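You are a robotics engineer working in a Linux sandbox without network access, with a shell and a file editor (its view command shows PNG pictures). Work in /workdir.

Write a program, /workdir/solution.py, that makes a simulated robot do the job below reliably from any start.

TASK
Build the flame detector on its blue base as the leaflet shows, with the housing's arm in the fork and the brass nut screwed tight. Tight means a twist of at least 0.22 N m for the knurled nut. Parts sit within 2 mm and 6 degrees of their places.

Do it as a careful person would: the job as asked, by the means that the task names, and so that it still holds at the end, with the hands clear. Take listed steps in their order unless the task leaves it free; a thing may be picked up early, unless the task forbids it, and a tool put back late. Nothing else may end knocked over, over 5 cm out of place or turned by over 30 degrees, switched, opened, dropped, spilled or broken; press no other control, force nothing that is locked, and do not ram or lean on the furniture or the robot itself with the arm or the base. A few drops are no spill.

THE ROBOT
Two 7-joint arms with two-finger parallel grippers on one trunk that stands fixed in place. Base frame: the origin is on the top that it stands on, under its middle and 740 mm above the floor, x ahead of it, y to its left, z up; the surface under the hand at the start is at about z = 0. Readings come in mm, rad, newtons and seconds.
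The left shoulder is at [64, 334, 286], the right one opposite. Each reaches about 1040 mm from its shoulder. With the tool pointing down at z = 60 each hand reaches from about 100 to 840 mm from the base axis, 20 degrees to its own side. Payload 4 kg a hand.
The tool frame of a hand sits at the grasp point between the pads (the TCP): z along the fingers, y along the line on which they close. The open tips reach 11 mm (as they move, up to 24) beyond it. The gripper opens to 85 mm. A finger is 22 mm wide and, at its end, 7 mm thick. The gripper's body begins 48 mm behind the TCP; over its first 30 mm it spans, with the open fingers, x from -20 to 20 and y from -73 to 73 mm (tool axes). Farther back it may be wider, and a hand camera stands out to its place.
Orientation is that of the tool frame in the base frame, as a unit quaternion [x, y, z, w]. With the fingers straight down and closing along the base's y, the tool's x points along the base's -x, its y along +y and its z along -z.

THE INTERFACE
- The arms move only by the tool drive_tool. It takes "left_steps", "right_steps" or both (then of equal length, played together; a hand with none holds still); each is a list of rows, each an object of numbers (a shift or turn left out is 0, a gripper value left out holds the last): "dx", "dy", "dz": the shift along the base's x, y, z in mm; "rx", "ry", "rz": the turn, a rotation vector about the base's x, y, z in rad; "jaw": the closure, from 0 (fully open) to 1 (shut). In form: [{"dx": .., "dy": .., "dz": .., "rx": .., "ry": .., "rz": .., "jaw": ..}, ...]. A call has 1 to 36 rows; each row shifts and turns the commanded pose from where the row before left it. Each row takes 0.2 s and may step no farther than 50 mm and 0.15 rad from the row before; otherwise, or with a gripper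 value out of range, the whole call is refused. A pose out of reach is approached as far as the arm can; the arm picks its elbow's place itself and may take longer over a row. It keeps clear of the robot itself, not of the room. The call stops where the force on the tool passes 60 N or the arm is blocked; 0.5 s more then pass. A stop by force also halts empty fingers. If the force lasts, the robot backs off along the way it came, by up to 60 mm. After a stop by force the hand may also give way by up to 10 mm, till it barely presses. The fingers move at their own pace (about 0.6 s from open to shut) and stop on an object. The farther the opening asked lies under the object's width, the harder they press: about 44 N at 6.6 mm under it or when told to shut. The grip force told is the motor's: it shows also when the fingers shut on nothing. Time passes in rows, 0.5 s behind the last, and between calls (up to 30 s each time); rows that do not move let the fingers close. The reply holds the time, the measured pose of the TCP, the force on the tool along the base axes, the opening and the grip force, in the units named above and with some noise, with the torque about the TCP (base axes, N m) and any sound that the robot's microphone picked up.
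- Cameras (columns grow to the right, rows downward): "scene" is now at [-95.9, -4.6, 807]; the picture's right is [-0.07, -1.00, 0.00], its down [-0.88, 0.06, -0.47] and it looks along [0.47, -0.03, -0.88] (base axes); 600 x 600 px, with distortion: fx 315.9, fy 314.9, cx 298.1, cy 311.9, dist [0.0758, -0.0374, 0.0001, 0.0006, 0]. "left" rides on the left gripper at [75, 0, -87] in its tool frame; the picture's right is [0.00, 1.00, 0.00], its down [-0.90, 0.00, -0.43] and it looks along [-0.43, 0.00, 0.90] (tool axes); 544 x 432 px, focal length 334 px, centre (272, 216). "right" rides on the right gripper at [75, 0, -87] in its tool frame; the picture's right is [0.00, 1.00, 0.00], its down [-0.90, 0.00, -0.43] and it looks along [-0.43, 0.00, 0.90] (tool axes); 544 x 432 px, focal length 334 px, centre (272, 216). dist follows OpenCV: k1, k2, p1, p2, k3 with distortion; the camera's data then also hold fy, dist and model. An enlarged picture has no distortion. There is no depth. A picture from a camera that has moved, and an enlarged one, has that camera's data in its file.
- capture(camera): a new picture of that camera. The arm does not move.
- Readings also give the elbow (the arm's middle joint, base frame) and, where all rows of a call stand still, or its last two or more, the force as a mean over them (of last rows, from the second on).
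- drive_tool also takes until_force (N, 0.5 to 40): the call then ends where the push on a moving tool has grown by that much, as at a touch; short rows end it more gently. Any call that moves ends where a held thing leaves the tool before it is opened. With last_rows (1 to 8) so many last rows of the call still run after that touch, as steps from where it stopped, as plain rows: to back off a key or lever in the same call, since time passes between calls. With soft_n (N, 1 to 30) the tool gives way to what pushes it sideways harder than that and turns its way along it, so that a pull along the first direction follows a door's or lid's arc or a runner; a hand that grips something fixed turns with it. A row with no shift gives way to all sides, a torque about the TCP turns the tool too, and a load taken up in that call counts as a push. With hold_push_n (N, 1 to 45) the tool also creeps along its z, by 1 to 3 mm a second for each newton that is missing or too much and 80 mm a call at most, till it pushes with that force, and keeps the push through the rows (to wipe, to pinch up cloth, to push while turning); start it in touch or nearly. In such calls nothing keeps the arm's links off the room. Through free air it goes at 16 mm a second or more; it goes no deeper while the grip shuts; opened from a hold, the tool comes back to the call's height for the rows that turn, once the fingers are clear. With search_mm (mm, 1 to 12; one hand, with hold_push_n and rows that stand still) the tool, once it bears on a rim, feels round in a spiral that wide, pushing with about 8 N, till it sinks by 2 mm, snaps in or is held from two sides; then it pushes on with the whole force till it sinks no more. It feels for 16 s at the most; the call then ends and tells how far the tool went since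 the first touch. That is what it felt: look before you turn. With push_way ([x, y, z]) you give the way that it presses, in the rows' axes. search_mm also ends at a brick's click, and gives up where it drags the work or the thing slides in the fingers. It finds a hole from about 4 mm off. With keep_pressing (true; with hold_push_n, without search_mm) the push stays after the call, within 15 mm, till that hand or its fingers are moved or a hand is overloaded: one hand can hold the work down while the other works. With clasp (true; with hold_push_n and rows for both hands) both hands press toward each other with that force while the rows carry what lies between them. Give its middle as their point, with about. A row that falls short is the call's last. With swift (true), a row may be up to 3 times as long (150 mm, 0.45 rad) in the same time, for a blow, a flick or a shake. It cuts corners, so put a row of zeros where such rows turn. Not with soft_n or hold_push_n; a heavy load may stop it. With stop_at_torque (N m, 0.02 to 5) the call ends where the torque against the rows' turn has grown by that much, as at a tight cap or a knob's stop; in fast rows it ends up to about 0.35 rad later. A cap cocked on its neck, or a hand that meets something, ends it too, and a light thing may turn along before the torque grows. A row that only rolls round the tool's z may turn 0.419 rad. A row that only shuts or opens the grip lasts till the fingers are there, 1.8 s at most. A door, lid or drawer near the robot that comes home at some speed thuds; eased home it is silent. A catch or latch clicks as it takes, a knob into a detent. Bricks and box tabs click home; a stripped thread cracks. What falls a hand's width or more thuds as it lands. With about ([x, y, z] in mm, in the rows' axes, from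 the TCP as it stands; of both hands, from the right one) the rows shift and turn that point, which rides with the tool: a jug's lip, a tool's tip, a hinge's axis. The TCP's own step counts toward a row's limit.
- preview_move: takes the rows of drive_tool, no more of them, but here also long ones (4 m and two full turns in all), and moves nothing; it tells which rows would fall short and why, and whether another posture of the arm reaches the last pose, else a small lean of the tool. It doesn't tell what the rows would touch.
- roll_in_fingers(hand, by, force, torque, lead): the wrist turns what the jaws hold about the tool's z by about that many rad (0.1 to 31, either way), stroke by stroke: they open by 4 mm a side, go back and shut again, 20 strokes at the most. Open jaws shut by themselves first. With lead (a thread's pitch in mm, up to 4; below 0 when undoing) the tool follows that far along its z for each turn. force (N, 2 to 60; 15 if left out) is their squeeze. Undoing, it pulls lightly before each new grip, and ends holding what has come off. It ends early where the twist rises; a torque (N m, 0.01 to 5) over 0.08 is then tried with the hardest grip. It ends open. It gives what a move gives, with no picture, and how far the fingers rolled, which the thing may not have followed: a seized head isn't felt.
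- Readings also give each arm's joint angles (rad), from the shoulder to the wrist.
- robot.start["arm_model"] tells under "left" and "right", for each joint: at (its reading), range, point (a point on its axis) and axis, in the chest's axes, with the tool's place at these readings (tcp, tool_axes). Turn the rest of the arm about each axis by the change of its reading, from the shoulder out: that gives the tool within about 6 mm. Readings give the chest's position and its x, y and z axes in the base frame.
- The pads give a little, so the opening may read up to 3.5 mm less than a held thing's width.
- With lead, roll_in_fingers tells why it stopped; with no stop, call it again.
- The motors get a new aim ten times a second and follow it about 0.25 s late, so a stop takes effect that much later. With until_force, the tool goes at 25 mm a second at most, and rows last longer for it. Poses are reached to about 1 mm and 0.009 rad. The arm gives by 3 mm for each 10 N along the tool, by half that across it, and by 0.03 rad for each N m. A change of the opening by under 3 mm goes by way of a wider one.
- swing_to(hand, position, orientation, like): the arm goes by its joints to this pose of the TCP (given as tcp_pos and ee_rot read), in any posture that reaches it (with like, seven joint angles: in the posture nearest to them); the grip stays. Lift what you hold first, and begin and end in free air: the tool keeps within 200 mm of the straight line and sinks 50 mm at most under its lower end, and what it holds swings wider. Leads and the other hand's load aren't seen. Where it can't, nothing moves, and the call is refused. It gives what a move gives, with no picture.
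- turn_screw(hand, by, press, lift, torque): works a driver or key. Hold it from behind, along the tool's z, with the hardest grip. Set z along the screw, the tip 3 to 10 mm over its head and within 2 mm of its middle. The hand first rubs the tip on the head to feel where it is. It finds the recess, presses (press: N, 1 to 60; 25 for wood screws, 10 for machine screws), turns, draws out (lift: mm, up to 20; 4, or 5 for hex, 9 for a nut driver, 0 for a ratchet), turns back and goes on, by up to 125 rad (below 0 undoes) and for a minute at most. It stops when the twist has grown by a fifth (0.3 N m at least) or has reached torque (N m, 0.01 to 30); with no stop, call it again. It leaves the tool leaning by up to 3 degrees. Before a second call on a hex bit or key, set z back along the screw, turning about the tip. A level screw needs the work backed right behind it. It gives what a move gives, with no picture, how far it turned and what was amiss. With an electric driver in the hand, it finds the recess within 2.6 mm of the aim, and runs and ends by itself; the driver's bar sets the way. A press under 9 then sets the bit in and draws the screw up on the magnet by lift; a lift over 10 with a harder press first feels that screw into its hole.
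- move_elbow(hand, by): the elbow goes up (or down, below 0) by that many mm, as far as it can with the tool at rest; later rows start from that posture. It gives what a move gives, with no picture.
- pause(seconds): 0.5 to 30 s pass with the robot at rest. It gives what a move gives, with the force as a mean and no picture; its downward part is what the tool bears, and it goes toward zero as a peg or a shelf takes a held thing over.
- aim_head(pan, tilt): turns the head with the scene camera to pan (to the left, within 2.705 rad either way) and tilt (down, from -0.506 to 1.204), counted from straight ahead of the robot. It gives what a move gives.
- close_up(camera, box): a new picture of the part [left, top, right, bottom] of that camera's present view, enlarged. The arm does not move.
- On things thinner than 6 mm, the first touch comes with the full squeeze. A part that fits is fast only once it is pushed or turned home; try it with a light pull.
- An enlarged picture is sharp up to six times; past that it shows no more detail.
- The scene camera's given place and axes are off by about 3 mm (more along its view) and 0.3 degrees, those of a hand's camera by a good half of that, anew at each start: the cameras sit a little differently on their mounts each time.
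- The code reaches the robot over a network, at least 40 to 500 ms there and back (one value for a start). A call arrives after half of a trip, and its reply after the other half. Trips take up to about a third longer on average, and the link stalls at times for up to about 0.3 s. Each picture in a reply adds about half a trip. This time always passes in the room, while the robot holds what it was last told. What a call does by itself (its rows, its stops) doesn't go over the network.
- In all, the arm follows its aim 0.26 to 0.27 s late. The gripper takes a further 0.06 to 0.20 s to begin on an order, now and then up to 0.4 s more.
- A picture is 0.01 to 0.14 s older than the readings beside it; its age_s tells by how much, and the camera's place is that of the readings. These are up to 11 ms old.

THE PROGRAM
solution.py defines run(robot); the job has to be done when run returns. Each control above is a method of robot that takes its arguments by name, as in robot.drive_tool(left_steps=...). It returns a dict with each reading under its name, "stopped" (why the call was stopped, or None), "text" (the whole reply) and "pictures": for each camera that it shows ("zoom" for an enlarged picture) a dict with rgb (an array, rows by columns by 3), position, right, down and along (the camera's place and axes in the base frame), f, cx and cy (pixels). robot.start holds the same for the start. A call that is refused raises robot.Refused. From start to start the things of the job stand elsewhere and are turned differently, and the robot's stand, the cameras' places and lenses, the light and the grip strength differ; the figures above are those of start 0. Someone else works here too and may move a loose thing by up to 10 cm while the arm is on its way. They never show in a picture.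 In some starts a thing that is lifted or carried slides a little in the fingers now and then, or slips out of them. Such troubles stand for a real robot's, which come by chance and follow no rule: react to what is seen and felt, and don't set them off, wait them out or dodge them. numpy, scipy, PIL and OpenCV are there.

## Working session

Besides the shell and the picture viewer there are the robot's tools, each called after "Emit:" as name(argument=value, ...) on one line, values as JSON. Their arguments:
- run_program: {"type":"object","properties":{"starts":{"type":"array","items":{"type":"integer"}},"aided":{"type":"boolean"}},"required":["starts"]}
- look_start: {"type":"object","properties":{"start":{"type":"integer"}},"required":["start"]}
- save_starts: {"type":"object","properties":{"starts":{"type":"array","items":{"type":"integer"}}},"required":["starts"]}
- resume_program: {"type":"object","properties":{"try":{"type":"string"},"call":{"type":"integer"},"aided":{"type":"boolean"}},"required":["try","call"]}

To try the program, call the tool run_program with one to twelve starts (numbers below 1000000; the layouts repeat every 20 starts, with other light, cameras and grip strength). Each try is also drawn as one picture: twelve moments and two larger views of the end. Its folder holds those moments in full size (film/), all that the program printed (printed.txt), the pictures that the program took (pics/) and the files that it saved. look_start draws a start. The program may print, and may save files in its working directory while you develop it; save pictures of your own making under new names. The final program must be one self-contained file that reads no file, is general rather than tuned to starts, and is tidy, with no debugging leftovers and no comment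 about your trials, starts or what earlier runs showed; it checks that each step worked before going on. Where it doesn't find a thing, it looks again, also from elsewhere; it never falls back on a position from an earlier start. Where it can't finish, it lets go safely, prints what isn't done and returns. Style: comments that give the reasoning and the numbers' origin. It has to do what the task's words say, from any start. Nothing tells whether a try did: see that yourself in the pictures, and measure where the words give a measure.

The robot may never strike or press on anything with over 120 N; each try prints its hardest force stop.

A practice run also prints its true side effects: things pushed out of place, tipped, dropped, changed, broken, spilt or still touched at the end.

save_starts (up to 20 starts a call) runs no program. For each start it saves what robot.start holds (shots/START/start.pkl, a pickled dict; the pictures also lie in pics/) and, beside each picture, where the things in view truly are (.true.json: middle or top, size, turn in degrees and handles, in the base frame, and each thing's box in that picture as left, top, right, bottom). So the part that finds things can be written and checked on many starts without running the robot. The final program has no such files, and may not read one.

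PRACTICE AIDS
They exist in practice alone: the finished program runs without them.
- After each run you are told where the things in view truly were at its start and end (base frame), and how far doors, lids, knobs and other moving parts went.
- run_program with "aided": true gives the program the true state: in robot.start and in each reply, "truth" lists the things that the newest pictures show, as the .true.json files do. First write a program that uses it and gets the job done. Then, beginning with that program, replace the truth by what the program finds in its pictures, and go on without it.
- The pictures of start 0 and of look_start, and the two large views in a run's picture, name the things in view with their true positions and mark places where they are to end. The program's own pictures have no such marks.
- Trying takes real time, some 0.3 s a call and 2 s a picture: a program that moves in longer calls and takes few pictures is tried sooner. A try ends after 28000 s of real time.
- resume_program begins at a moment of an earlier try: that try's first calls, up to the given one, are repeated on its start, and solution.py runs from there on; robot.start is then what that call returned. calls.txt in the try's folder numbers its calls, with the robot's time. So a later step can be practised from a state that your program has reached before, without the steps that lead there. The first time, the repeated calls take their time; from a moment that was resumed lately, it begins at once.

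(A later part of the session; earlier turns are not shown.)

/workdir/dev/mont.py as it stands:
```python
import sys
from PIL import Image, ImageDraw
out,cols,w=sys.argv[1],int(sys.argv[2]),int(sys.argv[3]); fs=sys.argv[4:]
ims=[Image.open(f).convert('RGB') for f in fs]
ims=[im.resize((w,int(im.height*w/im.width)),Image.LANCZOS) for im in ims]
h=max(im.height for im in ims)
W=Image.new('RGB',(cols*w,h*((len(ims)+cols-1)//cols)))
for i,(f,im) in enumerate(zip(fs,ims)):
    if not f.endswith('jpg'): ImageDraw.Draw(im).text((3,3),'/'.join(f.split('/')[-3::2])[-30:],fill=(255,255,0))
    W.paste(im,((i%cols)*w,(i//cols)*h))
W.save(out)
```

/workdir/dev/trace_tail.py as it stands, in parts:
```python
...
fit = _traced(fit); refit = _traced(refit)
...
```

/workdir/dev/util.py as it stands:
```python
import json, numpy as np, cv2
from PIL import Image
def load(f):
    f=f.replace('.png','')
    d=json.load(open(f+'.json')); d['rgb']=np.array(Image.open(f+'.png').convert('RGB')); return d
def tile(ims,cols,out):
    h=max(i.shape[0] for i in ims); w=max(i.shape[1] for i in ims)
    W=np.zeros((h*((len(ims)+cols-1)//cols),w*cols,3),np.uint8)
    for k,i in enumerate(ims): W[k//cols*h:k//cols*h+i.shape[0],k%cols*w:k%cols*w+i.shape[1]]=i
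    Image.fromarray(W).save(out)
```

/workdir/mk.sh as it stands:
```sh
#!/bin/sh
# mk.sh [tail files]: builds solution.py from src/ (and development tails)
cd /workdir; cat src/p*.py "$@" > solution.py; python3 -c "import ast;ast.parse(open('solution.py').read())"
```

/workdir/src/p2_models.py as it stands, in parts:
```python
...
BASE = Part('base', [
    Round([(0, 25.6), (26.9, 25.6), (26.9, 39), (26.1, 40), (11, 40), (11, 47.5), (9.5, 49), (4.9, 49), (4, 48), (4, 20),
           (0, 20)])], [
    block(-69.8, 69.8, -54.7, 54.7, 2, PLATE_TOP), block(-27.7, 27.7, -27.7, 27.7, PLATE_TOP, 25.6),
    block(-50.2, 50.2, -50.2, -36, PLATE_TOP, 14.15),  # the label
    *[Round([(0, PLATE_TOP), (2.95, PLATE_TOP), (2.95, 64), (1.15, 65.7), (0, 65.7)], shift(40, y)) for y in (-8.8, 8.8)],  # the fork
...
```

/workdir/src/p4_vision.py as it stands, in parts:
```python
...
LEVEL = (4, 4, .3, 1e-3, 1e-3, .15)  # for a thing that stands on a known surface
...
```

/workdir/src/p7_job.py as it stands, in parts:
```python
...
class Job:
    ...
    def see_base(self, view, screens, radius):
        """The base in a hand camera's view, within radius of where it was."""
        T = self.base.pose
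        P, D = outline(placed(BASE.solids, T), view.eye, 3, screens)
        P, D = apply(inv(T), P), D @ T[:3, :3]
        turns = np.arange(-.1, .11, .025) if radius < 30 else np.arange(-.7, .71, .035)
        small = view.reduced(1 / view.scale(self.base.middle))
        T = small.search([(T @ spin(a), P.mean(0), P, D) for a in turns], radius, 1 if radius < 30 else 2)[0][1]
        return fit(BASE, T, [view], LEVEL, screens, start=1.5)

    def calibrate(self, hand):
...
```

```bash
cd /workdir && cat src/p3_hand.py src/p6_plan.py
```

```text
# ---------------------------------------------------------------- arms

DOWN = pose(np.diag([-1., 1., -1.]))  # fingers straight down, the camera on the robot's side


class Trouble(Exception):
    """A step did not work out; the message says what was seen or felt."""


def closure(opening):
    return float(np.clip(1 - opening / 85, 0, 1))


class Hand:
    """One arm with its gripper and camera."""

    def __init__(self, robot, name, state):
        self.robot, self.name, self.state = robot, name, state
        self.side = 1 if name == 'left' else -1
        model = robot.start['arm_model'][name]
        chest = pose(np.array(robot.start['chest axes']).T, robot.start['chest position'])
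        self.zero, self.limits = np.array(model['at']), np.array(model['range'])
        self.points, self.axes = apply(chest, model['point']), unit(np.array(model['axis']) @ chest[:3, :3].T)
        self.tool = chest @ pose(np.array(model['tool_axes']).T, model['tcp'])
        self.aim = self.pose  # rows add to the commanded pose, which the arm follows to about 1 mm
        self.mount = inv(self.pose) @ camera_pose(robot.start['pictures'][name])
        self.fix = None  # the camera's true pose in its given frame, once that has been measured
        self.load = None  # what the fingers hold, as a match in the tool frame
        self.parked = False

    def reading(self, what):
        return self.state[f'{self.name}_{what}']

    @property
    def pose(self):
        return pose(Rotation.from_quat(self.reading('ee_rot')).as_matrix(), self.reading('tcp_pos'))

    @property
    def opening(self):
        return self.reading('opening')

    def call(self, control, **arguments):
        try:
            reply = getattr(self.robot, control)(**arguments)
        except self.robot.Refused as refusal:
            raise Trouble(f'{control} was refused: {refusal}') from None
        self.state.update(reply)
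        if reply['stopped'] or control != 'drive_tool' or 'out of reach' in reply['text']:
            self.aim = self.pose
        return reply

    # -- kinematics

    def forward(self, q):
        T, points, axes = np.eye(4), [], []
        for p, a, by in zip(self.points, self.axes, q - self.zero):
            points.append(apply(T, p))
            axes.append(T[:3, :3] @ a)
            R = turn(a * by)
            T = T @ pose(R, p - R @ p)
        return T @ self.tool, np.array(points), np.array(axes)

    def posture(self, goal):
        """Joint angles for the goal with the elbow straight up, or None if that nears a joint's end."""
        wrist = apply(goal, (0, 0, -310)) - self.points[1]  # the wrist bends 310 mm behind the TCP
        bearing = heading(wrist)
        q = np.array([-self.side * bearing, .3, 0, 1.8, 0, 1., -self.side * wrap(heading(goal[:3, 0]) - bearing)])
        free = [0, 1, 3, 4, 5, 6]
        for _ in range(30):
            T, points, axes = self.forward(q)
            error = np.r_[goal[:3, 3] - T[:3, 3], 300 * rotvec(goal @ inv(T))]
            if np.abs(error).max() < 1:
                q = wrap(q)
                margin = np.minimum(q - self.limits[:, 0], self.limits[:, 1] - q)
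                return q if (margin > (.2, .2, .2, .03, .2, .1, .3)).all() else None
            J = np.r_[np.cross(axes, T[:3, 3] - points).T, 300 * axes.T][:, free]
            step = np.linalg.solve(J.T @ J + 100 * np.eye(6), J.T @ error)
            q[free] += step * min(1, .5 / np.abs(step).max())
        return None

    def roll_to(self, goal):
        """The tool's roll about its own z on the way to goal, round the side that the last joint allows."""
        start = self.aim
        leant = swing(start[:3, 2], goal[:3, 2]) @ start[:3, :3]
        roll = heading((leant.T @ goal[:3, :3])[:, 0])
        q0, q1 = np.array(self.reading('joint angles')), self.posture(goal)
        if q1 is None or abs(q1[6] - q0[6]) < 1.5:
            return roll
        way = [self.forward(q0 + (q1 - q0) * s)[0] for s in np.linspace(0, 1, 13)]
        by_joints = sum(rotvec(inv(a) @ b)[2] for a, b in zip(way, way[1:]))
        return by_joints + wrap(roll - by_joints)

    # -- moving

    def path(self, goal, step=40., start=None, roll=None):
        """Poses on the straight way to goal, one for each row."""
        start, roll = (self.aim, self.roll_to(goal)) if start is None else (start, roll)
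        lean = rotvec(swing(start[:3, 2], goal[:3, 2]))
        if roll is None:
            roll = heading(((turn(lean) @ start[:3, :3]).T @ goal[:3, :3])[:, 0])
        way = goal[:3, 3] - start[:3, 3]
        count = int(max(np.linalg.norm(way) / step, np.hypot(np.linalg.norm(lean), roll) / .14)) + 1
        return [pose(turn(lean * s) @ start[:3, :3] @ turn((0, 0, roll * s)), start[:3, 3] + way * s)
                for s in np.arange(1, count + 1) / count]

    def rows(self, path):
        return [dict(zip(('dx', 'dy', 'dz', 'rx', 'ry', 'rz'), np.r_[b[:3, 3] - a[:3, 3], rotvec(b @ inv(a))].tolist()))
                for a, b in zip([self.aim, *path], path)]

    def can_follow(self, path):
        """Asks the robot, which also knows its own body and the other arm."""
        every = len(path) // 36 + 1
        rows = self.rows(path[(len(path) - 1) % every::every])
        return not rows or 'fall short' not in self.robot.preview_move(**{f'{self.name}_steps': rows})['text']

    def follow(self, path, opening=None, **options):
        """Drives along the path; tells why it was stopped, if it was."""
        for first in range(0, len(path), 36):
            rows = self.rows(path[first:first + 36])
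            if opening is not None:
                rows[0]['jaw'] = closure(opening)
            self.aim = path[first:first + 36][-1]
            reply = self.call('drive_tool', **{f'{self.name}_steps': rows}, **options)
            if reply['stopped']:
                return reply['stopped']
        return None

    def move(self, goal, step=40., **options):
        return self.follow(self.path(goal, step), **options)

    def settle(self, goal, across=.5, along=1.):
        """Moves to goal and corrects till it is that near, sideways and in height.

        The joints stick and then jump by about 1 mm, so a move ends up to 2.5 mm off and a full correction overshoots.
        """
        for attempt in range(9):
            error = self.pose[:3, 3] - goal[:3, 3]
            if attempt or np.abs(self.aim - goal).max() < 1e-6:
                slack = 1 + attempt / 8
                if (np.hypot(*error[:2]) < across * slack and abs(error[2]) < along * slack
                        and np.linalg.norm(rotvec(self.pose @ inv(goal))) < max(.012, .01 * across)):
                    return
                self.aim = pose(self.pose[:3, :3], goal[:3, 3] + .75 * error)
            if stop := self.move(goal, 25):
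                raise Trouble(f'the {self.name} arm was stopped: {stop}')
        if np.linalg.norm(error) > across + 2.5:
            raise Trouble(f'the {self.name} arm stays {np.linalg.norm(error):.0f} mm short of a pose')

    def feel(self, goal, force, step=2.):
        """Moves to goal in short rows; tells whether a touch of that many newtons stopped it."""
        return bool(self.move(goal, step, until_force=force))

    def jaws(self, opening):
        self.call('drive_tool', **{f'{self.name}_steps': [{'jaw': closure(opening)}]})

    def fingers(self):
        """The fingers as placed solids, for what they hide from the camera."""
        return [(block(*box.T.ravel()), self.pose) for box in hand_boxes(self.opening)[:6]]

    def look(self, point, half):
        """A close-up that reaches half (mm) to each side of the point."""
        fix = np.eye(4) if self.fix is None else self.fix
        picture = self.robot.start['pictures'][self.name]
        size = np.array(picture['rgb'].shape[1::-1])
        q = apply(inv(self.pose @ self.mount @ fix), point)
        reach = np.minimum(picture['f'] * half / max(q[2], 30) * size / size.min(), size / 2)
        middle = np.clip((picture['cx'], picture['cy']) + picture['f'] * q[:2] / max(q[2], 30), reach, size - reach)
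        reply = self.robot.close_up(camera=self.name, box=np.r_[middle - reach, middle + reach].tolist())
        return view_of(reply['pictures']['zoom'], fix)

    def swing_to(self, goal):
        q = self.posture(goal)
        if q is None:
            raise Trouble('a pose is out of reach')
        self.call('swing_to', hand=self.name, position=goal[:3, 3].tolist(), like=q.tolist(),
                  orientation=Rotation.from_matrix(goal[:3, :3]).as_quat().tolist())


def camera_pose(picture):
    u, _, vt = np.linalg.svd(np.array([picture['right'], picture['down'], picture['along']], float).T)
    return pose(u @ vt, picture['position'])


# ---------------------------------------------------------------- choosing grips and ways

BACK = 65.  # from this far back along the tool, the camera sees a part clear of the fingers
SPARE = 9.  # the fingers open this much wider than the part
NEED = np.array([.6, 1.5, 3] * 2 + [5] * 7)  # least gap for each of hand_boxes; the pads' corners are really round


@lru_cache(None)
def grips(part):
    """Poses of the tool on the part, with a cost that grows as they slant or leave the middle of the pads."""
    width, height, depth = HOLDS[part]
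    found = []
    for pitch, across, inset in itertools.product(np.radians([0, 10, 20, 32, 45, 57, 90, 135, 180]), (0, 4, -4, 7, -7),
                                                  sorted({depth, min(depth, 3.5)})):
        for sign in (1, -1) if 0 < pitch < 3 else (1,):
            G = shift(z=height) @ DOWN @ pose(turn((0, sign * pitch, 0))) @ shift(-across, 0, inset - tip_reach(width))
            found.append((4 * pitch + .25 * abs(across) + (inset < depth), G))
    return sorted(found, key=lambda f: f[0])


def with_load(hand, opening=None):
    """hand_boxes, and a box round what the hand holds."""
    boxes = hand_boxes(hand.opening if opening is None else opening)
    if not hand.load:
        return boxes
    skin = apply(hand.load.pose, hand.load.part.skin)
    return np.array([*boxes, (skin.min(0), skin.max(0))])


def nearby(cloud, point):
    return cloud[np.linalg.norm(cloud[:, :2] - point[:2], axis=1) < 120 + 1.5 * cloud[:, 2]]


def strain(hand, T):
    """A cost for how near the arm is to its limits at T, or None if it cannot be there."""
    q = hand.posture(T) if -T[2, 2] > .45 else None  # a flatter tool would bring the forearm down to the table
    if q is None:
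        return None
    margin = np.minimum(q - hand.limits[:, 0], hand.limits[:, 1] - q)
    return float((np.maximum(0, 1 - margin / (.6, .6, .6, .25, .6, .4, 1.1)) ** 2).sum() * 3 + 4 * max(0, .75 - q[3]))


def access(hand, T, opening, cloud):
    """The cost of bringing the tool to T along its z with that opening, or None if it would touch something."""
    boxes = hand_boxes(opening)
    if (clearance(T, boxes, cloud) < NEED).any():
        return None
    costs = [strain(hand, T), strain(hand, T @ shift(z=-BACK))]
    if None in costs or any((clearance(T @ shift(z=-d), boxes, cloud) < NEED).any() for d in (12, 35, BACK)):
        return None
    tips = apply(T, (0, 0, tip_reach(opening)))[2]
    room = clearance(shift(z=50) @ T, boxes, cloud[cloud[:, 2] > tips - .5] + 50 * UP)  # beside the hand, not under it
    return max(costs) + 4 * float((np.maximum(0, 1 - room / (3 * NEED + 6)) ** 2).max())


def spins(part, T):
    """Turns about the part's axis at which it may be gripped; on a leaning part, two close level."""
    if part is JET and tilt(T) < .8:
        return [a + b for a in around(6) + np.pi / 6 for b in (0, .2, -.2)]  # on the flats of its hexagon
    return around(24) + heading(T[2, :2])


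def landings(hand, part, G, seats, slack, cloud):
    """The seats that the part, gripped at G, can be taken to: (cost, seat, how far over it the fingers must stop)."""
    opening = HOLDS[part][0] + SPARE
    boxes = hand_boxes(opening)
    for seat in seats:
        def clear(short):
            return (clearance(shift(z=short) @ seat @ G, boxes, cloud) >= NEED).all()
        if clear(slack):
            short = 0 if clear(0) else slack - next(s for s in np.arange(0, slack + 1, .5) if not clear(slack - s - .5))
            cost = access(hand, shift(z=short) @ seat @ G, opening, cloud)
            if cost is not None:
                yield cost + .05 * short, seat, short


def choose_grip(hands, thing, cloud, seats, slack, seat_cloud):
    """The cheapest (hand, grip) that can take the thing to one of the seats; hands maps each hand to its cost."""
    part, best, least = thing.part, None, np.inf
    width = HOLDS[part][0]
    cloud, shut = nearby(cloud, thing.middle), hand_boxes(width + 2.5)
    for base_cost, G in grips(part):
        if base_cost + min(hands.values()) >= least:
            break
        onward = {}
        for a, (hand, cost) in itertools.product(spins(part, thing.pose), hands.items()):
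            grip = spin(a) @ G
            T = thing.pose @ grip
            cost += base_cost + .15 * abs(wrap(heading(T[:3, 0]) - heading(hand.pose[:3, 0]))) * (not hand.parked)
            if cost >= least or -T[2, 2] < .45 or clearance(shift(z=500) @ grip, shut, part.skin + 500 * UP).min() < .2:
                continue
            here = access(hand, T, width + SPARE, cloud)
            if here is None or cost + here >= least:
                continue
            key = hand, round(float(a % (2 * np.pi / part.folds)), 2) if part.folds else 0
            if key not in onward:
                onward[key] = min((f[0] for f in landings(hand, part, grip, seats, slack, seat_cloud)), default=np.inf)
            if cost + here + onward[key] < least:
                best, least = (hand, grip), cost + here + onward[key]
    return best
```

```bash
cd /workdir && cat src/p4_vision.py src/p5_survey.py
```

```text
# ---------------------------------------------------------------- pictures

class View:
    """A picture with its pinhole camera; slack (mm) is how far the camera may be from where it is thought."""

    def __init__(self, rgb, camera, f, centre, slack):
        self.rgb, self.camera, self.f, self.centre, self.slack = rgb, camera, f, np.asarray(centre, float), slack
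        self.size = np.array(rgb.shape[1::-1])

    @property
    def eye(self):
        return self.camera[:3, 3]

    def project(self, P):
        q = apply(inv(self.camera), P)
        return self.centre + self.f * q[..., :2] / q[..., 2:]

    def cast(self, pixel, z):
        """The point at height z that the pixel shows."""
        way = self.camera[:3, :3] @ np.r_[(pixel - self.centre) / self.f, 1]
        return self.eye + way * (z - self.eye[2]) / way[2]

    def scale(self, point):
        """Pixels per mm at the point."""
        return self.f / apply(inv(self.camera), point)[2]

    def shows(self, pixels):
        return ((pixels > 3) & (pixels < self.size - 3)).all(-1)

    def colours(self, P):
        u, v = np.clip(self.project(P), 0, self.size - 1).astype(int).T
        return self.rgb[v, u].astype(float)

    def reduced(self, factor):
        if factor > .9:
            return self
        small = cv2.resize(self.rgb, None, fx=factor, fy=factor, interpolation=cv2.INTER_AREA)
        return View(small, self.camera, self.f * factor, self.centre * factor, self.slack)

    def cropped(self, point, half):
        """The square that reaches half (mm) to each side of the point."""
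        low, high = (np.clip(self.project(point) + k * half * self.scale(point), 0, self.size).astype(int) for k in (-1, 1))
        return View(self.rgb[low[1]:high[1], low[0]:high[0]], self.camera, self.f, self.centre - low, self.slack)

    def trace(self, P, D):
        """Pixels of the edge points P, and the normals there of edges that run along D."""
        pixels = self.project(P)
        return pixels, unit(self.project(P + .05 * D) - pixels)[:, ::-1] * (1, -1)

    @cached_property
    def gradient(self):
        """Gradients of the log picture (alike in bright and dim light), and the size that grain gives them."""
        level = cv2.GaussianBlur(np.log(self.rgb.astype(np.float32) + 25), (0, 0), 1.)
        gx, gy = (cv2.Sobel(level, cv2.CV_32F, a, 1 - a, ksize=3) / 8 for a in (1, 0))
        return gx, gy, max(.006, 2.5 * float(np.median(np.sqrt((gx[::3, ::3] ** 2 + gy[::3, ::3] ** 2).mean(2)))))

    def crossings(self, pixels, normals, reach):
        """The four clearest edges that cross each normal within reach: offsets and strengths (0 to 1)."""
        gx, gy, grain = self.gradient
        steps = np.arange(-np.ceil(reach) - 1, np.ceil(reach) + 2)
        tangents = normals[:, ::-1] * (-1, 1)
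        probes = [(pixels[:, None] + normals[:, None] * steps[:, None] + tangents[:, None] * slide - .5).astype(np.float32)
                  for slide in (-1.5, 0, 1.5)]
        X, Y = (sum(cv2.remap(g, at, None, cv2.INTER_LINEAR) for at in probes) / 3 for g in (gx, gy))
        across, along = (np.sqrt(((X * v[:, :1, None] + Y * v[:, 1:, None]) ** 2).mean(2)) for v in (normals, tangents))
        a, b, c = across[:, :-2], across[:, 1:-1], across[:, 2:]
        clean = np.maximum(b - 1.5 * along[:, 1:-1], 0)  # an edge that runs another way does not count
        strength = np.where((b > a) & (b >= c), clean ** 2 / (clean ** 2 + grain ** 2), 0)
        offset = steps[1:-1] + np.clip(.5 * (a - c) / np.minimum(a - 2 * b + c, -1e-9), -.5, .5)
        best = np.argsort(-strength, 1)[:, :4]
        return np.take_along_axis(offset, best, 1), np.take_along_axis(strength, best, 1)

    @cached_property
    def crests(self):
        """Thin edges: their strength (0 to 1) and the direction across them, for each pixel."""
        gx, gy, grain = self.gradient
        xx, yy, xy = (gx * gx).mean(2), (gy * gy).mean(2), (gx * gy).mean(2)
        power, direction = xx + yy, .5 * np.arctan2(2 * xy, xx - yy)
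        v, u = np.indices(power.shape, np.float32)
        ahead, behind = (cv2.remap(power, u + k * np.cos(direction), v + k * np.sin(direction), cv2.INTER_LINEAR)
                         for k in (1, -1))
        return ((power >= ahead) & (power > behind)) * power ** 2 / (power ** 2 + (1.6 * grain) ** 4), direction

    @cached_property
    def field(self):
        """For 8 directions: how much nearer each pixel is to such an edge than the pixels round it."""
        strength, direction = self.crests
        maps = []
        for way in around(16)[:8]:
            near = cv2.dilate(strength * np.maximum(np.cos(2 * (direction - np.float32(way))), 0) ** 2, np.ones((3, 3)))
            near = cv2.GaussianBlur(near, (0, 0), 1.)
            maps.append(near - .7 * cv2.blur(near, (15, 15)))
        return np.array(maps, np.float32)

    def search(self, guesses, radius, stride=2):
        """Slides each (pose, middle, edge points, directions) by up to radius mm: (score, pose), best first."""
        found, windows, r = [], None, 0
        for T, middle, P, D in guesses:
            centre = apply(T, middle)
            if windows is None:
                r = int(radius * self.scale(centre) / stride + 1) * stride
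                windows = self.windows(r)[..., ::stride, ::stride]
            pixels, normals = self.trace(apply(T, P), D @ T[:3, :3].T)
            way = np.round(np.arctan2(normals[:, 1], normals[:, 0]) * 8 / np.pi).astype(int) % 8
            u, v = np.clip(pixels + r + 1, 0, self.size + 2 * r + 1).astype(int).T
            sums = windows[way, v, u].sum(0) - .12 * len(P)  # a point with no edge near counts against
            best = np.unravel_index(sums.argmax(), sums.shape)
            moved = self.cast(self.project(centre) + np.array(best[::-1]) * stride - r, centre[2])
            found.append((float(sums[best]), shift(*moved - centre) @ T))
        return sorted(found, key=lambda f: -f[0])

    def windows(self, r):
        kept = self.__dict__.setdefault('padded', {})
        if r not in kept:
            kept[r] = np.pad(self.field, ((0, 0), (2 * r + 1,) * 2, (2 * r + 1,) * 2))
        return sliding_window_view(kept[r], (2 * r + 1,) * 2, (1, 2))


def view_of(picture, fix=np.eye(4), slack=.3):
    return View(picture['rgb'], camera_pose(picture) @ fix, picture['f'], (picture['cx'], picture['cy']), slack)


def plan_view(wide, tiles, px=2., xs=(-60, 860), ys=(-680, 680)):
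    """Joins the head camera's pictures into one, as a camera at its place would take it looking straight down."""
    eye = np.array(wide['position'], float)
    camera = pose([[0, -1, 0], [-1, 0, 0], [0, 0, -1]], eye)
    size = int((ys[1] - ys[0]) * px), int((xs[1] - xs[0]) * px)
    ground = np.array([[0, -1 / px, xs[1] - .5 / px], [-1 / px, 0, ys[1] - .5 / px], [0, 0, 1]])  # pixel to x, y
    rays = np.stack([*np.indices(size[::-1])[::-1, 2::5, 2::5], np.ones((size[1] // 5, size[0] // 5))], -1).reshape(-1, 3)
    lens = np.array([[wide['f'], 0, wide['cx'] - .5], [0, wide.get('fy', wide['f']), wide['cy'] - .5], [0, 0, 1]])
    source = cv2.projectPoints(rays @ (inv(camera_pose(wide))[:3, [0, 1, 3]] @ ground).T, np.zeros(3), np.zeros(3), lens,
                               np.array(wide.get('dist', np.zeros(5)), float))[0].astype(np.float32)
    rgb = cv2.remap(wide['rgb'], cv2.resize(source.reshape(size[1] // 5, -1, 2), size), None, cv2.INTER_CUBIC,
                    borderMode=cv2.BORDER_REPLICATE)
    blurry = rgb.copy()
    for tile in tiles:
        lens = np.array([[tile['f'], 0, tile['cx'] - .5], [0, tile['f'], tile['cy'] - .5], [0, 0, 1]])
        warp = lens @ inv(camera_pose(tile))[:3, [0, 1, 3]] @ ground
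        flags = cv2.INTER_LINEAR | cv2.WARP_INVERSE_MAP
        sharp = cv2.warpPerspective(tile['rgb'], warp, size, flags=flags)
        inside = cv2.warpPerspective(np.full(tile['rgb'].shape[:2], 255, np.uint8), warp, size, flags=flags) == 255
        gain = np.median(blurry[inside][::50] / (sharp[inside][::50] + .01), 0)  # each tile has its own exposure
        rgb[inside] = np.clip(sharp[inside] * gain, 0, 255)
    return View(rgb, camera, px * eye[2], ((ys[1] - eye[1]) * px, (xs[1] - eye[0]) * px), 3.)


# ---------------------------------------------------------------- matching models to pictures

FREE = (4, 4, 4, .15, .15, .15)  # how far a pose may be off: mm along and rad about x, y and z
LEVEL = (4, 4, .3, 1e-3, 1e-3, .15)  # for a thing that stands on a known surface

SURE, SEEN = .66, .5  # shares of its edges that a rightly placed model usually shows, and shows at least


class Match:
    """A part at a pose, the share of its edges that the pictures show there, and the weight of that evidence."""

    def __init__(self, part, T, share=0., score=-99.):
        self.part, self.pose, self.share, self.score = part, T, share, score

    @property
    def middle(self):
        return apply(self.pose, self.part.middle)


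def edge_gap(part):
    return float(np.clip(part.reach / 22, .8, 3))


def thinned(points, cell):
    """Indices of one point in each cell, so that edges that lie behind each other count once."""
    return np.unique(np.floor(points / cell) @ (1, 1e4), return_index=True)[1]


def rate(part, T, view, screens=(), blur=0.):
    """Compares the part at T with the view. Edges earn what they match beyond chance, which clutter raises."""
    P, D = outline(placed(part.solids, T), view.eye, edge_gap(part), screens)
    pixels, normals = view.trace(P, D)
    scale = view.scale(apply(T, part.middle))
    kept = thinned(pixels, .8 * edge_gap(part) * scale)
    inside = kept[view.shows(pixels[kept])]
    if len(inside) < 12:
        return Match(part, T)
    sigma = .6 + (.1 + blur) * scale
    offset, strength = view.crossings(pixels[inside], normals[inside], 5 * sigma)
    hit, left, right = ((strength * np.exp(-.5 * (offset / sigma - k) ** 2)).max(1) for k in (0, -3.5, 3.5))
    return Match(part, T, hit.sum() / max(len(hit), .8 * len(kept)), (hit - .35 * (left + right) - .2).sum() * edge_gap(part))


def fit(part, T, views, spread=FREE, screens=(), axes=np.eye(3), start=1.2, prior=None, mount=None):
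    """Moves the part from T till its edges lie on those of the views; start is how far off they may be (mm).

    The pose is held near prior (else T) by spread, taken along axes. Each point is shared softly among the
    edges near it, ever more narrowly. If mount (a spread) is given, the views come from one camera whose
    pose on its mount is fitted too, and the views are corrected by that.
    """
    prior = T if prior is None else prior
    pivot = pose(axes, apply(prior, part.middle))
    offset = inv(pivot) @ T @ inv(prior) @ pivot
    x = np.r_[offset[:3, 3], rotvec(offset), np.zeros(6 + 2 * len(views))]
    cameras, scales = [v.camera for v in views], [v.scale(pivot[:3, 3]) for v in views]
    slack = [v.slack * s if len(views) > 1 else 1e-3 for v, s in zip(views, scales)]
    # Neighbouring points share their errors, so about ten of them count as one reading.
    stiffness = 10 / np.r_[spread, mount or [1e-6] * 6, np.repeat(slack, 2)] ** 2
    for blur in start * np.array([1, .6, .35, .2, .1, 0]):
        rows = []
        for i, (view, scale) in enumerate(zip(views, scales)):
            P, D = outline(placed(part.solids, T), view.eye, edge_gap(part), screens)
            pixels, normals = view.trace(P, D)
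            pixels += x[12 + 2 * i:14 + 2 * i]
            inside = view.shows(pixels)
            if not inside.any():
                continue
            P, pixels, normals = P[inside], pixels[inside], normals[inside]
            q = apply(inv(view.camera), P)
            push = np.c_[normals, -(normals * q[:, :2]).sum(1) / q[:, 2]] * view.f / q[:, 2:]  # px per mm, camera axes
            local = push @ view.camera[:3, :3].T @ axes
            J = np.zeros((len(P), len(x)))
            J[:, :3], J[:, 3:6] = local, np.cross((P - apply(T, part.middle)) @ axes, local)
            J[:, 6:9], J[:, 9:12] = -push, -np.cross(q, push)
            J[:, 12 + 2 * i:14 + 2 * i] = normals
            sigma = .6 + (.04 + blur) * scale
            rows.append((J / sigma, *(a / b for a, b in zip(view.crossings(pixels, normals, 3 * sigma + 1), (sigma, 1)))))
        if not rows:
            break
        J, offsets, strengths = (np.vstack(a) for a in zip(*rows))
        step = np.zeros(len(x))
        for _ in range(8):
            weights = strengths * np.exp(-.5 * (offsets - (J @ step)[:, None]) ** 2)
            weights /= weights.sum(1, keepdims=True) + .15  # the rest is the chance that no edge shows
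            step = np.linalg.solve(J.T @ (J * weights.sum(1, keepdims=True)) + np.diag(stiffness),
                                   J.T @ (weights * offsets).sum(1) - stiffness * x)
        x += step
        T = pivot @ nudge(x[:6]) @ inv(pivot) @ prior
        for view, camera in zip(views, cameras) if mount else ():
            view.camera = camera @ nudge(x[6:12])
    last = views[-1]
    last.centre += x[-2:]
    match = rate(part, T, last, screens)
    last.centre -= x[-2:]
    return match


def refit(part, T, views, spread=FREE, screens=(), axes=np.eye(3), leaps=(1.5, 1.5, 1.5, .07, .07, .07)):
    """Like fit, but if the match is not sure it also starts from poses that are a leap away from T."""
    best = fit(part, T, views, spread, screens, axes, 1.)
    pivot = pose(axes, apply(T, part.middle))
    for leap in np.vstack([np.zeros(6), np.diag(leaps), -np.diag(leaps)])[np.r_[True, np.tile(leaps, 2) > 0]]:
        if best.share > SURE:
            break
        other = fit(part, pivot @ nudge(leap) @ inv(pivot) @ T, views, spread, screens, axes, .5, T)
        best = max(best, other, key=lambda m: m.score)
    return best


@lru_cache(None)
def sketch(part, degrees):
    """The coarse model's edges, seen from that far off its axis."""
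    R = turn((0, np.radians(degrees), 0))
    P, D = outline(placed(part.coarse, np.eye(4)), part.middle + 400 * R[:, 2], 1.5)
    kept = thinned(P @ R[:, :2], 1.3)
    return P[kept], D[kept]


def attitudes(tilts):
    """Directions about 10 degrees apart, at these tilts (degrees) from upright."""
    return [np.array([np.sin(t) * np.cos(a), np.sin(t) * np.sin(a), np.cos(t)])
            for t in np.radians(tilts) for a in around(int(36 * abs(np.sin(t))) + 1)]


STANDING = attitudes([0])
ANYHOW = attitudes([0, 12, 24, 36, 48, 77, 90, 103, 166, 180])  # upright, leaning on an edge, lying, upside down


def resting(part, axis, point, floor, eye):
    """A guess for View.search: the part with that axis, resting at height floor on the line of sight to point."""
    sight = unit(eye - point)
    x = unit(sight - (sight @ axis) * axis + 1e-9)
    R = np.c_[x, np.cross(axis, x), axis]
    P, D = sketch(part, 5 * round(np.degrees(angle(axis, sight)) / 5))
    height = floor - ((part.plain.skin - part.middle) @ R[2]).min()
    middle = point + sight * (height - point[2]) / sight[2]
    return pose(R, middle - R @ part.middle), part.middle, P, D


def spun(part, T, view, screens=()):
    """T turned about the part's axis to where its details match best."""
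    if not part.folds:
        return T
    count = int(min(72, 5 * part.reach / part.folds))
    return max((rate(part, T @ spin(a / part.folds), view, screens, .7) for a in around(count)), key=lambda m: m.score).pose


def recognise(part, view, small, point, radius, floor, axes=ANYHOW, screens=(), tries=3):
    """The best match of the part within radius of point; small is the view at about 2 pixels per mm."""
    if part is RING:  # alike at both ends
        axes = [a for a in axes if a[2] > -.01]
    found = small.search([resting(part, a, point, floor, view.eye) for a in axes], radius)
    picked = [next(T for _, T in found if abs(T[2, 2] - axes[0][2]) < 1e-6)]  # the first attitude is the likeliest
    for _, T in found[:40]:
        if len(picked) < tries and all(angle(T[:3, 2], other[:3, 2]) > .15 or
                                       np.linalg.norm(apply(T, part.middle) - apply(other, part.middle)) > 3
                                       for other in picked):
            picked.append(T)
    best = Match(part, picked[0])
    for i, T in enumerate(picked):
        red, _, blue = view.colours(apply(T, part.plain.skin)).T
        if (np.mean(red > 1.5 * blue + 5) > .3) != (part is NUT):  # only the nut is mostly brass
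            continue
        match = fit(part.plain, T, [view], FREE, screens, start=.8)
        if part.plain is not part and match.share > .33:
            match = fit(part, spun(part, match.pose, view, screens), [view], FREE, screens, start=.6)
        if match.part is part and match.score > best.score + (2 if i else 0):
            best = match
        if best.share > SURE:
            break
    return best


# ---------------------------------------------------------------- the survey of the table

TABLE = (-20, 620, -520, 520)  # the stretch in x and y that is searched for parts


def spot_large(part, plan, yaws, count=1):
    """The best matches of a large thing that stands on the table, turned by one of the yaws."""
    P, D = outline(placed(part.coarse if part is LEAFLET else part.solids, np.eye(4)), np.array([0, -100, 2e3]), 6)
    guesses = [(shift(x, y) @ spin(yaw), P.mean(0), P, D)
               for x in range(100, 701, 100) for y in range(-500, 501, 100) for yaw in yaws]
    coarse, fine = plan
    matches = []
    for _, T in coarse.search(guesses, 52, stride=1):
        if all(np.linalg.norm(T[:2, 3] - m.pose[:2, 3]) > 100 for m in matches):
            starts = [T, T @ spin(np.pi)] if part is BASE else [T]  # its plate looks alike both ways
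            if part is LEAFLET:  # its panels look alike, but only the right place is pale all over
                starts = [max((T @ shift(82 * k) for k in range(-4, 5)),
                              key=lambda S: coarse.colours(apply(S, part.skin)).min(1).mean())]
            matches.append(max((fit(part, S, [fine], (8, 8, .1, 1e-4, 1e-4, .1), start=2.5) for S in starts),
                               key=lambda m: m.score))
        if len(matches) > count:
            break
    return sorted(matches, key=lambda m: -m.score)[:count]


def spot_fixtures(plan):
    """The base, and the leaflet, boxes and boards; these last face the robot, give or take 25 degrees."""
    views = plan.reduced(1 / 6), plan.reduced(.5)
    facing = np.radians(np.arange(-115, -64, 5))
    base = spot_large(BASE, views, around(72)[:36])[0]
    others = [spot_large(part, views, facing)[0] for part in (LEAFLET, *BOXES)]
    boards = spot_large(BOARD, views, facing, 2)
    max(boards, key=lambda b: rate(SOCKETS, b.pose, plan.cropped(b.middle, 130), blur=.8).score).part = SOCKET_BOARD
    return base, others + boards


def floor_at(point, fixtures):
    """The height of what lies under the point."""
    for thing in fixtures:
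        if thing.part in (BOARD, SOCKET_BOARD, BASE):
            low, high = thing.part.solids[thing.part is BASE].box
            if (np.abs(apply(inv(thing.pose), point)[:2]) < high[:2]).all():
                return thing.pose[2, 3] + high[2]
    return 0.


def spot_blobs(plan, fixtures):
    """Places with edges that run all ways and that the fixtures do not explain, the clearest first."""
    view = plan.reduced(.5)
    strength, direction = view.crests
    x0, x1, y0, y1 = TABLE
    free = cv2.fillPoly(np.zeros(strength.shape, np.uint8),
                        [view.project([(x0, y0, 0), (x1, y0, 0), (x1, y1, 0), (x0, y1, 0)]).astype(np.int32)], 1)
    solids = placed(TRUNK, np.eye(4)) + [s for thing in fixtures for s in placed(thing.part.solids, thing.pose)]
    for solid, T in solids:
        hull = cv2.convexHull(view.project(apply(T, solid.skin(25))).astype(np.int32))
        cv2.polylines(free, [hull], True, 0, 4)
        if not 7 < np.ptp(solid.box[:, 2]) < 13 or isinstance(solid, Round):  # only plates may carry parts
            cv2.fillConvexPoly(free, hull, 0)
    for pixel in view.project(outline(solids, view.eye, 2)[0]).astype(int):
        cv2.circle(free, pixel.tolist(), 2, 0, -1)
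    ways = [cv2.GaussianBlur(strength * free * np.maximum(np.cos(2 * (direction - np.float32(way))), 0), (0, 0), 7)
            for way in around(8)[:4]]
    blob = np.min(ways, 0) + .3 * np.sort(ways, 0)[1]
    v, u = np.nonzero((blob == cv2.dilate(blob, np.ones((21, 21)))) & (blob > .006))
    return [view.cast(np.array([u[i], v[i]]) + .5, 12) for i in np.argsort(-blob[v, u])[:24]]


def spot_parts(plan, fixtures, parts):
    """Clear and doubtful matches of these parts, the best first. Where two overlap, the worse is doubtful."""
    matches, screens = [], placed(TRUNK, np.eye(4))
    for point in spot_blobs(plan, fixtures):
        view, floor = plan.cropped(point, 95), floor_at(point, fixtures)
        for axes in STANDING, ANYHOW:
            if not any(m.share > .58 and covers(m, plan, [point]) for m in matches):
                matches += [recognise(part, view, view, point, 12 + part.reach / 3, floor, axes, screens, 3)
                            for part in parts]
    clear, doubtful = [], []
    for match in sorted((m for m in matches if m.score > 10), key=lambda m: -m.score * m.share):
        skin = apply(match.pose, match.part.plain.skin[::7])
        (doubtful if match.share < .45 or any(covers(other, plan, skin) for other in clear) else clear).append(match)
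    return clear, doubtful


def covers(match, view, points):
    """Whether the match's outline in the view holds a good share of the points."""
    hull = cv2.convexHull(view.project(apply(match.pose, match.part.skin)).astype(np.float32))
    return np.mean([cv2.pointPolygonTest(hull, p.tolist(), True) > -4 for p in view.project(points)]) > .45
```

```bash
cd /workdir && python3 dev/mont.py m.png 2 700 runs/013_start12/v001.jpg runs/013_start12/v002.jpg
```

```text
(no output)
```

View /workdir/m.png

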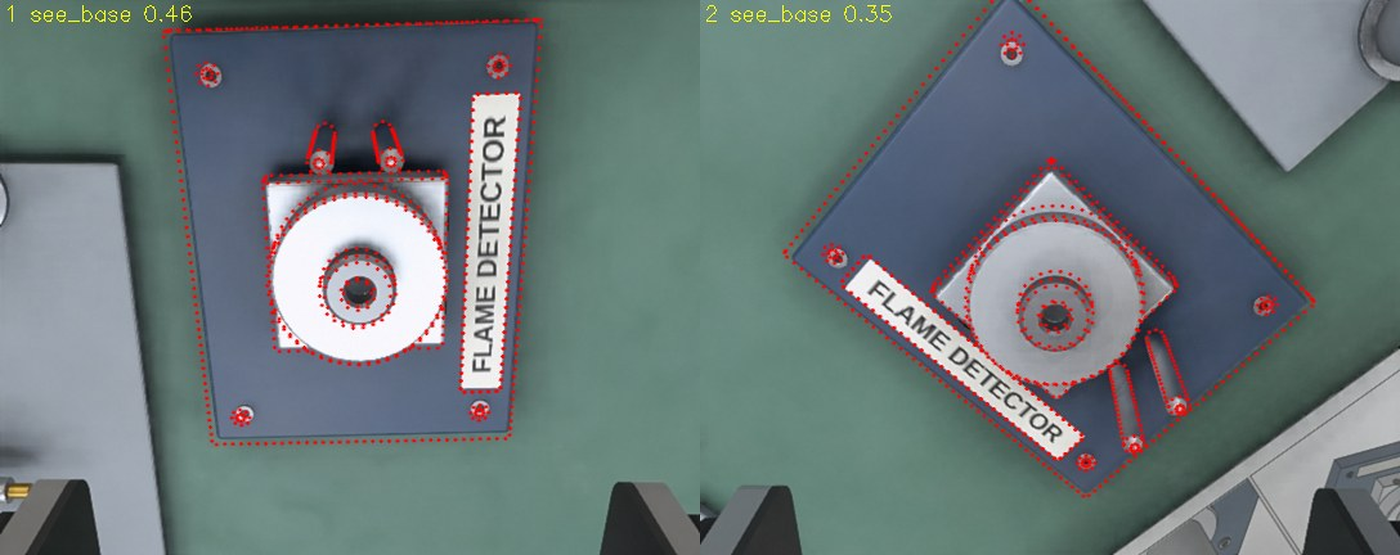

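```bash
cd /workdir && ls runs | tail -8; grep -h "fix\|see_base" runs/011*/log.txt runs/012*/log.txt; cat dev/sol.py dev/data.py
```

```text
010_start35
010_start36
010_start37
010_start39
010_start58
011_start12
012_start12
013_start12
   fit v1 see_base base sh 0.70 sc 560 [364.1  45.3  -1. ] t0.1 h2 moved [-0.1  0.5 -1.1]
   fit v2 see_base base sh 0.60 sc 416 [367.2  45.9  -1.1] t0.1 h2 moved [ 0.2 -0.6 -1.1]
   fit v3 see_base base sh 0.68 sc 557 [365.7  44.2  -1.5] t0.1 h2 moved [-0.1 -0.1 -1.5]
    fix [-0.9 -1.5 -3.1] [-1.7  0.5  0.4] [365.8  46.   -0. ] t0.1 h2
import sys,glob,time,pickle,os
os.environ['OMP_NUM_THREADS']='1'; os.environ['OPENBLAS_NUM_THREADS']='1'
sys.path.insert(0,'/workdir/dev')
for _f in sorted(glob.glob('/workdir/src/p*.py')): exec(compile(open(_f).read(),_f,'exec'))
from util import *
from data import *
np.set_printoptions(precision=1,suppress=True,linewidth=160)
BY={p.name:p for p in (JET,HOUSING,RING,TUBE,CHIMNEY,NUT)}; BY['detector base']=BASE; BY['collector housing']=HOUSING
def draw(view,items,im=None,screens=(),col=(255,0,0)):
    im=view.rgb.copy() if im is None else im
    for part,T in items:
        P,D=outline(placed(part.solids,T),view.eye,edge_gap(part),screens)
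        for u in view.project(P): cv2.circle(im,(int(u[0]*4-2),int(u[1]*4-2)),3,col,-1,cv2.LINE_AA,2)
    return im
def crop(view,im,point,half,size=200,text=''):
    u=view.project(point); s=view.scale(point)*half; k=size/2/s
    o=cv2.warpAffine(im,np.array([[k,0,size/2-k*u[0]],[0,k,size/2-k*u[1]]]),(size,size),flags=cv2.INTER_AREA)
    cv2.putText(o,text,(2,11),0,.38,(255,255,0),1); return o
def true_mid(t):
    P=np.array(t['centre'])
    return P-20.5*spin(np.radians(t['yaw']))[:3,0] if 'housing' in t['name'] else P
import glob,pickle
RUNS=sorted(glob.glob('/workdir/runs/009_start*')+glob.glob('/workdir/runs/010_start*'),key=lambda r:int(r.split('start')[1])%20)
def over(k): return pickle.load(open(RUNS[k]+'/over.pkl','rb'))
```

```bash
cd /workdir && python3 - <<'E'
import re
p='src/p7_job.py'; s=open(p).read()
s=s.replace("""        return fit(BASE, T, [view], LEVEL, screens, start=1.5)
""","""        return fit(BASE, T, [view], (4, 4, 4, .005, .005, .15), screens, start=2.5)
""")
open(p,'w').write(s)
E
./mk.sh dev/trace_tail.py
```

```text
(no output)
```

Emit:
run_program(starts=[12])

```text
start 12: the program ran to its end; ended at 211 s after 174 calls; force stops 0; side effects: fid ring1 is still touched; picture: runs/014_start12/film.png
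truly, at the start (base frame, mm): detector base middle [366.0, 46.0, 33.0], turned 2.0 degrees; flame jet middle [325.0, -279.0, 18.0], turned 67.0 degrees; collector housing middle [278.0, 204.0, 33.0], turned -90.0 degrees; insulator ring middle [306.0, -112.0, 4.0], turned 16.0 degrees; collector tube middle [246.0, -203.0, 26.0], turned 37.0 degrees; insulator ring middle [270.0, -280.0, 9.0], turned -16.0 degrees; castle chimney middle [385.0, 177.0, 23.0], turned -151.0 degrees; knurled nut middle [404.0, 349.0, 8.0], turned 132.0 degrees; flame detector leaflet middle [569.0, 1.0, 133.0], turned -92.0 degrees; green wipes box middle [580.0, 385.0, 40.0], turned -82.0 degrees; detector small parts board middle [310.0, -200.0, 11.0], turned -90.0 degrees; detector metal parts board middle [310.0, 200.0, 4.0], turned -90.0 degrees; purple glove carton middle [580.0, -385.0, 35.0], turned -96.0 degrees; centrifuge stop key middle [452.0, 804.0, 166.0], slid to -0.0 (shut 0.0, open 2.0)
truly, at the end (base frame, mm): detector base middle [366.0, 46.0, 33.0], turned 2.0 degrees; collector housing middle [387.0, 47.0, 65.0], turned 2.0 degrees; collector tube middle [367.0, 46.0, 86.0], turned 48.0 degrees; insulator ring middle [269.0, -281.0, 40.0], turned -13.0 degrees; castle chimney middle [385.0, 177.0, 23.0], turned -151.0 degrees; knurled nut middle [404.0, 349.0, 8.0], turned 132.0 degrees; detector small parts board middle [310.0, -200.0, 11.0], turned -90.0 degrees; purple glove carton middle [580.0, -385.0, 35.0], turned -96.0 degrees; flame detector leaflet middle [569.0, 1.0, 133.0], turned -92.0 degrees
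truly, parts that move: centrifuge stop key slides from 0 (shut) to 2 (open) mm: -0 at the start, -0 to -0 on the way, -0 at the end
e "solution.py", line 1323, in build
  File "solution.py", line 1277, in insert
<run_path>.Trouble: the insulator ring cannot be put in as it is held
```

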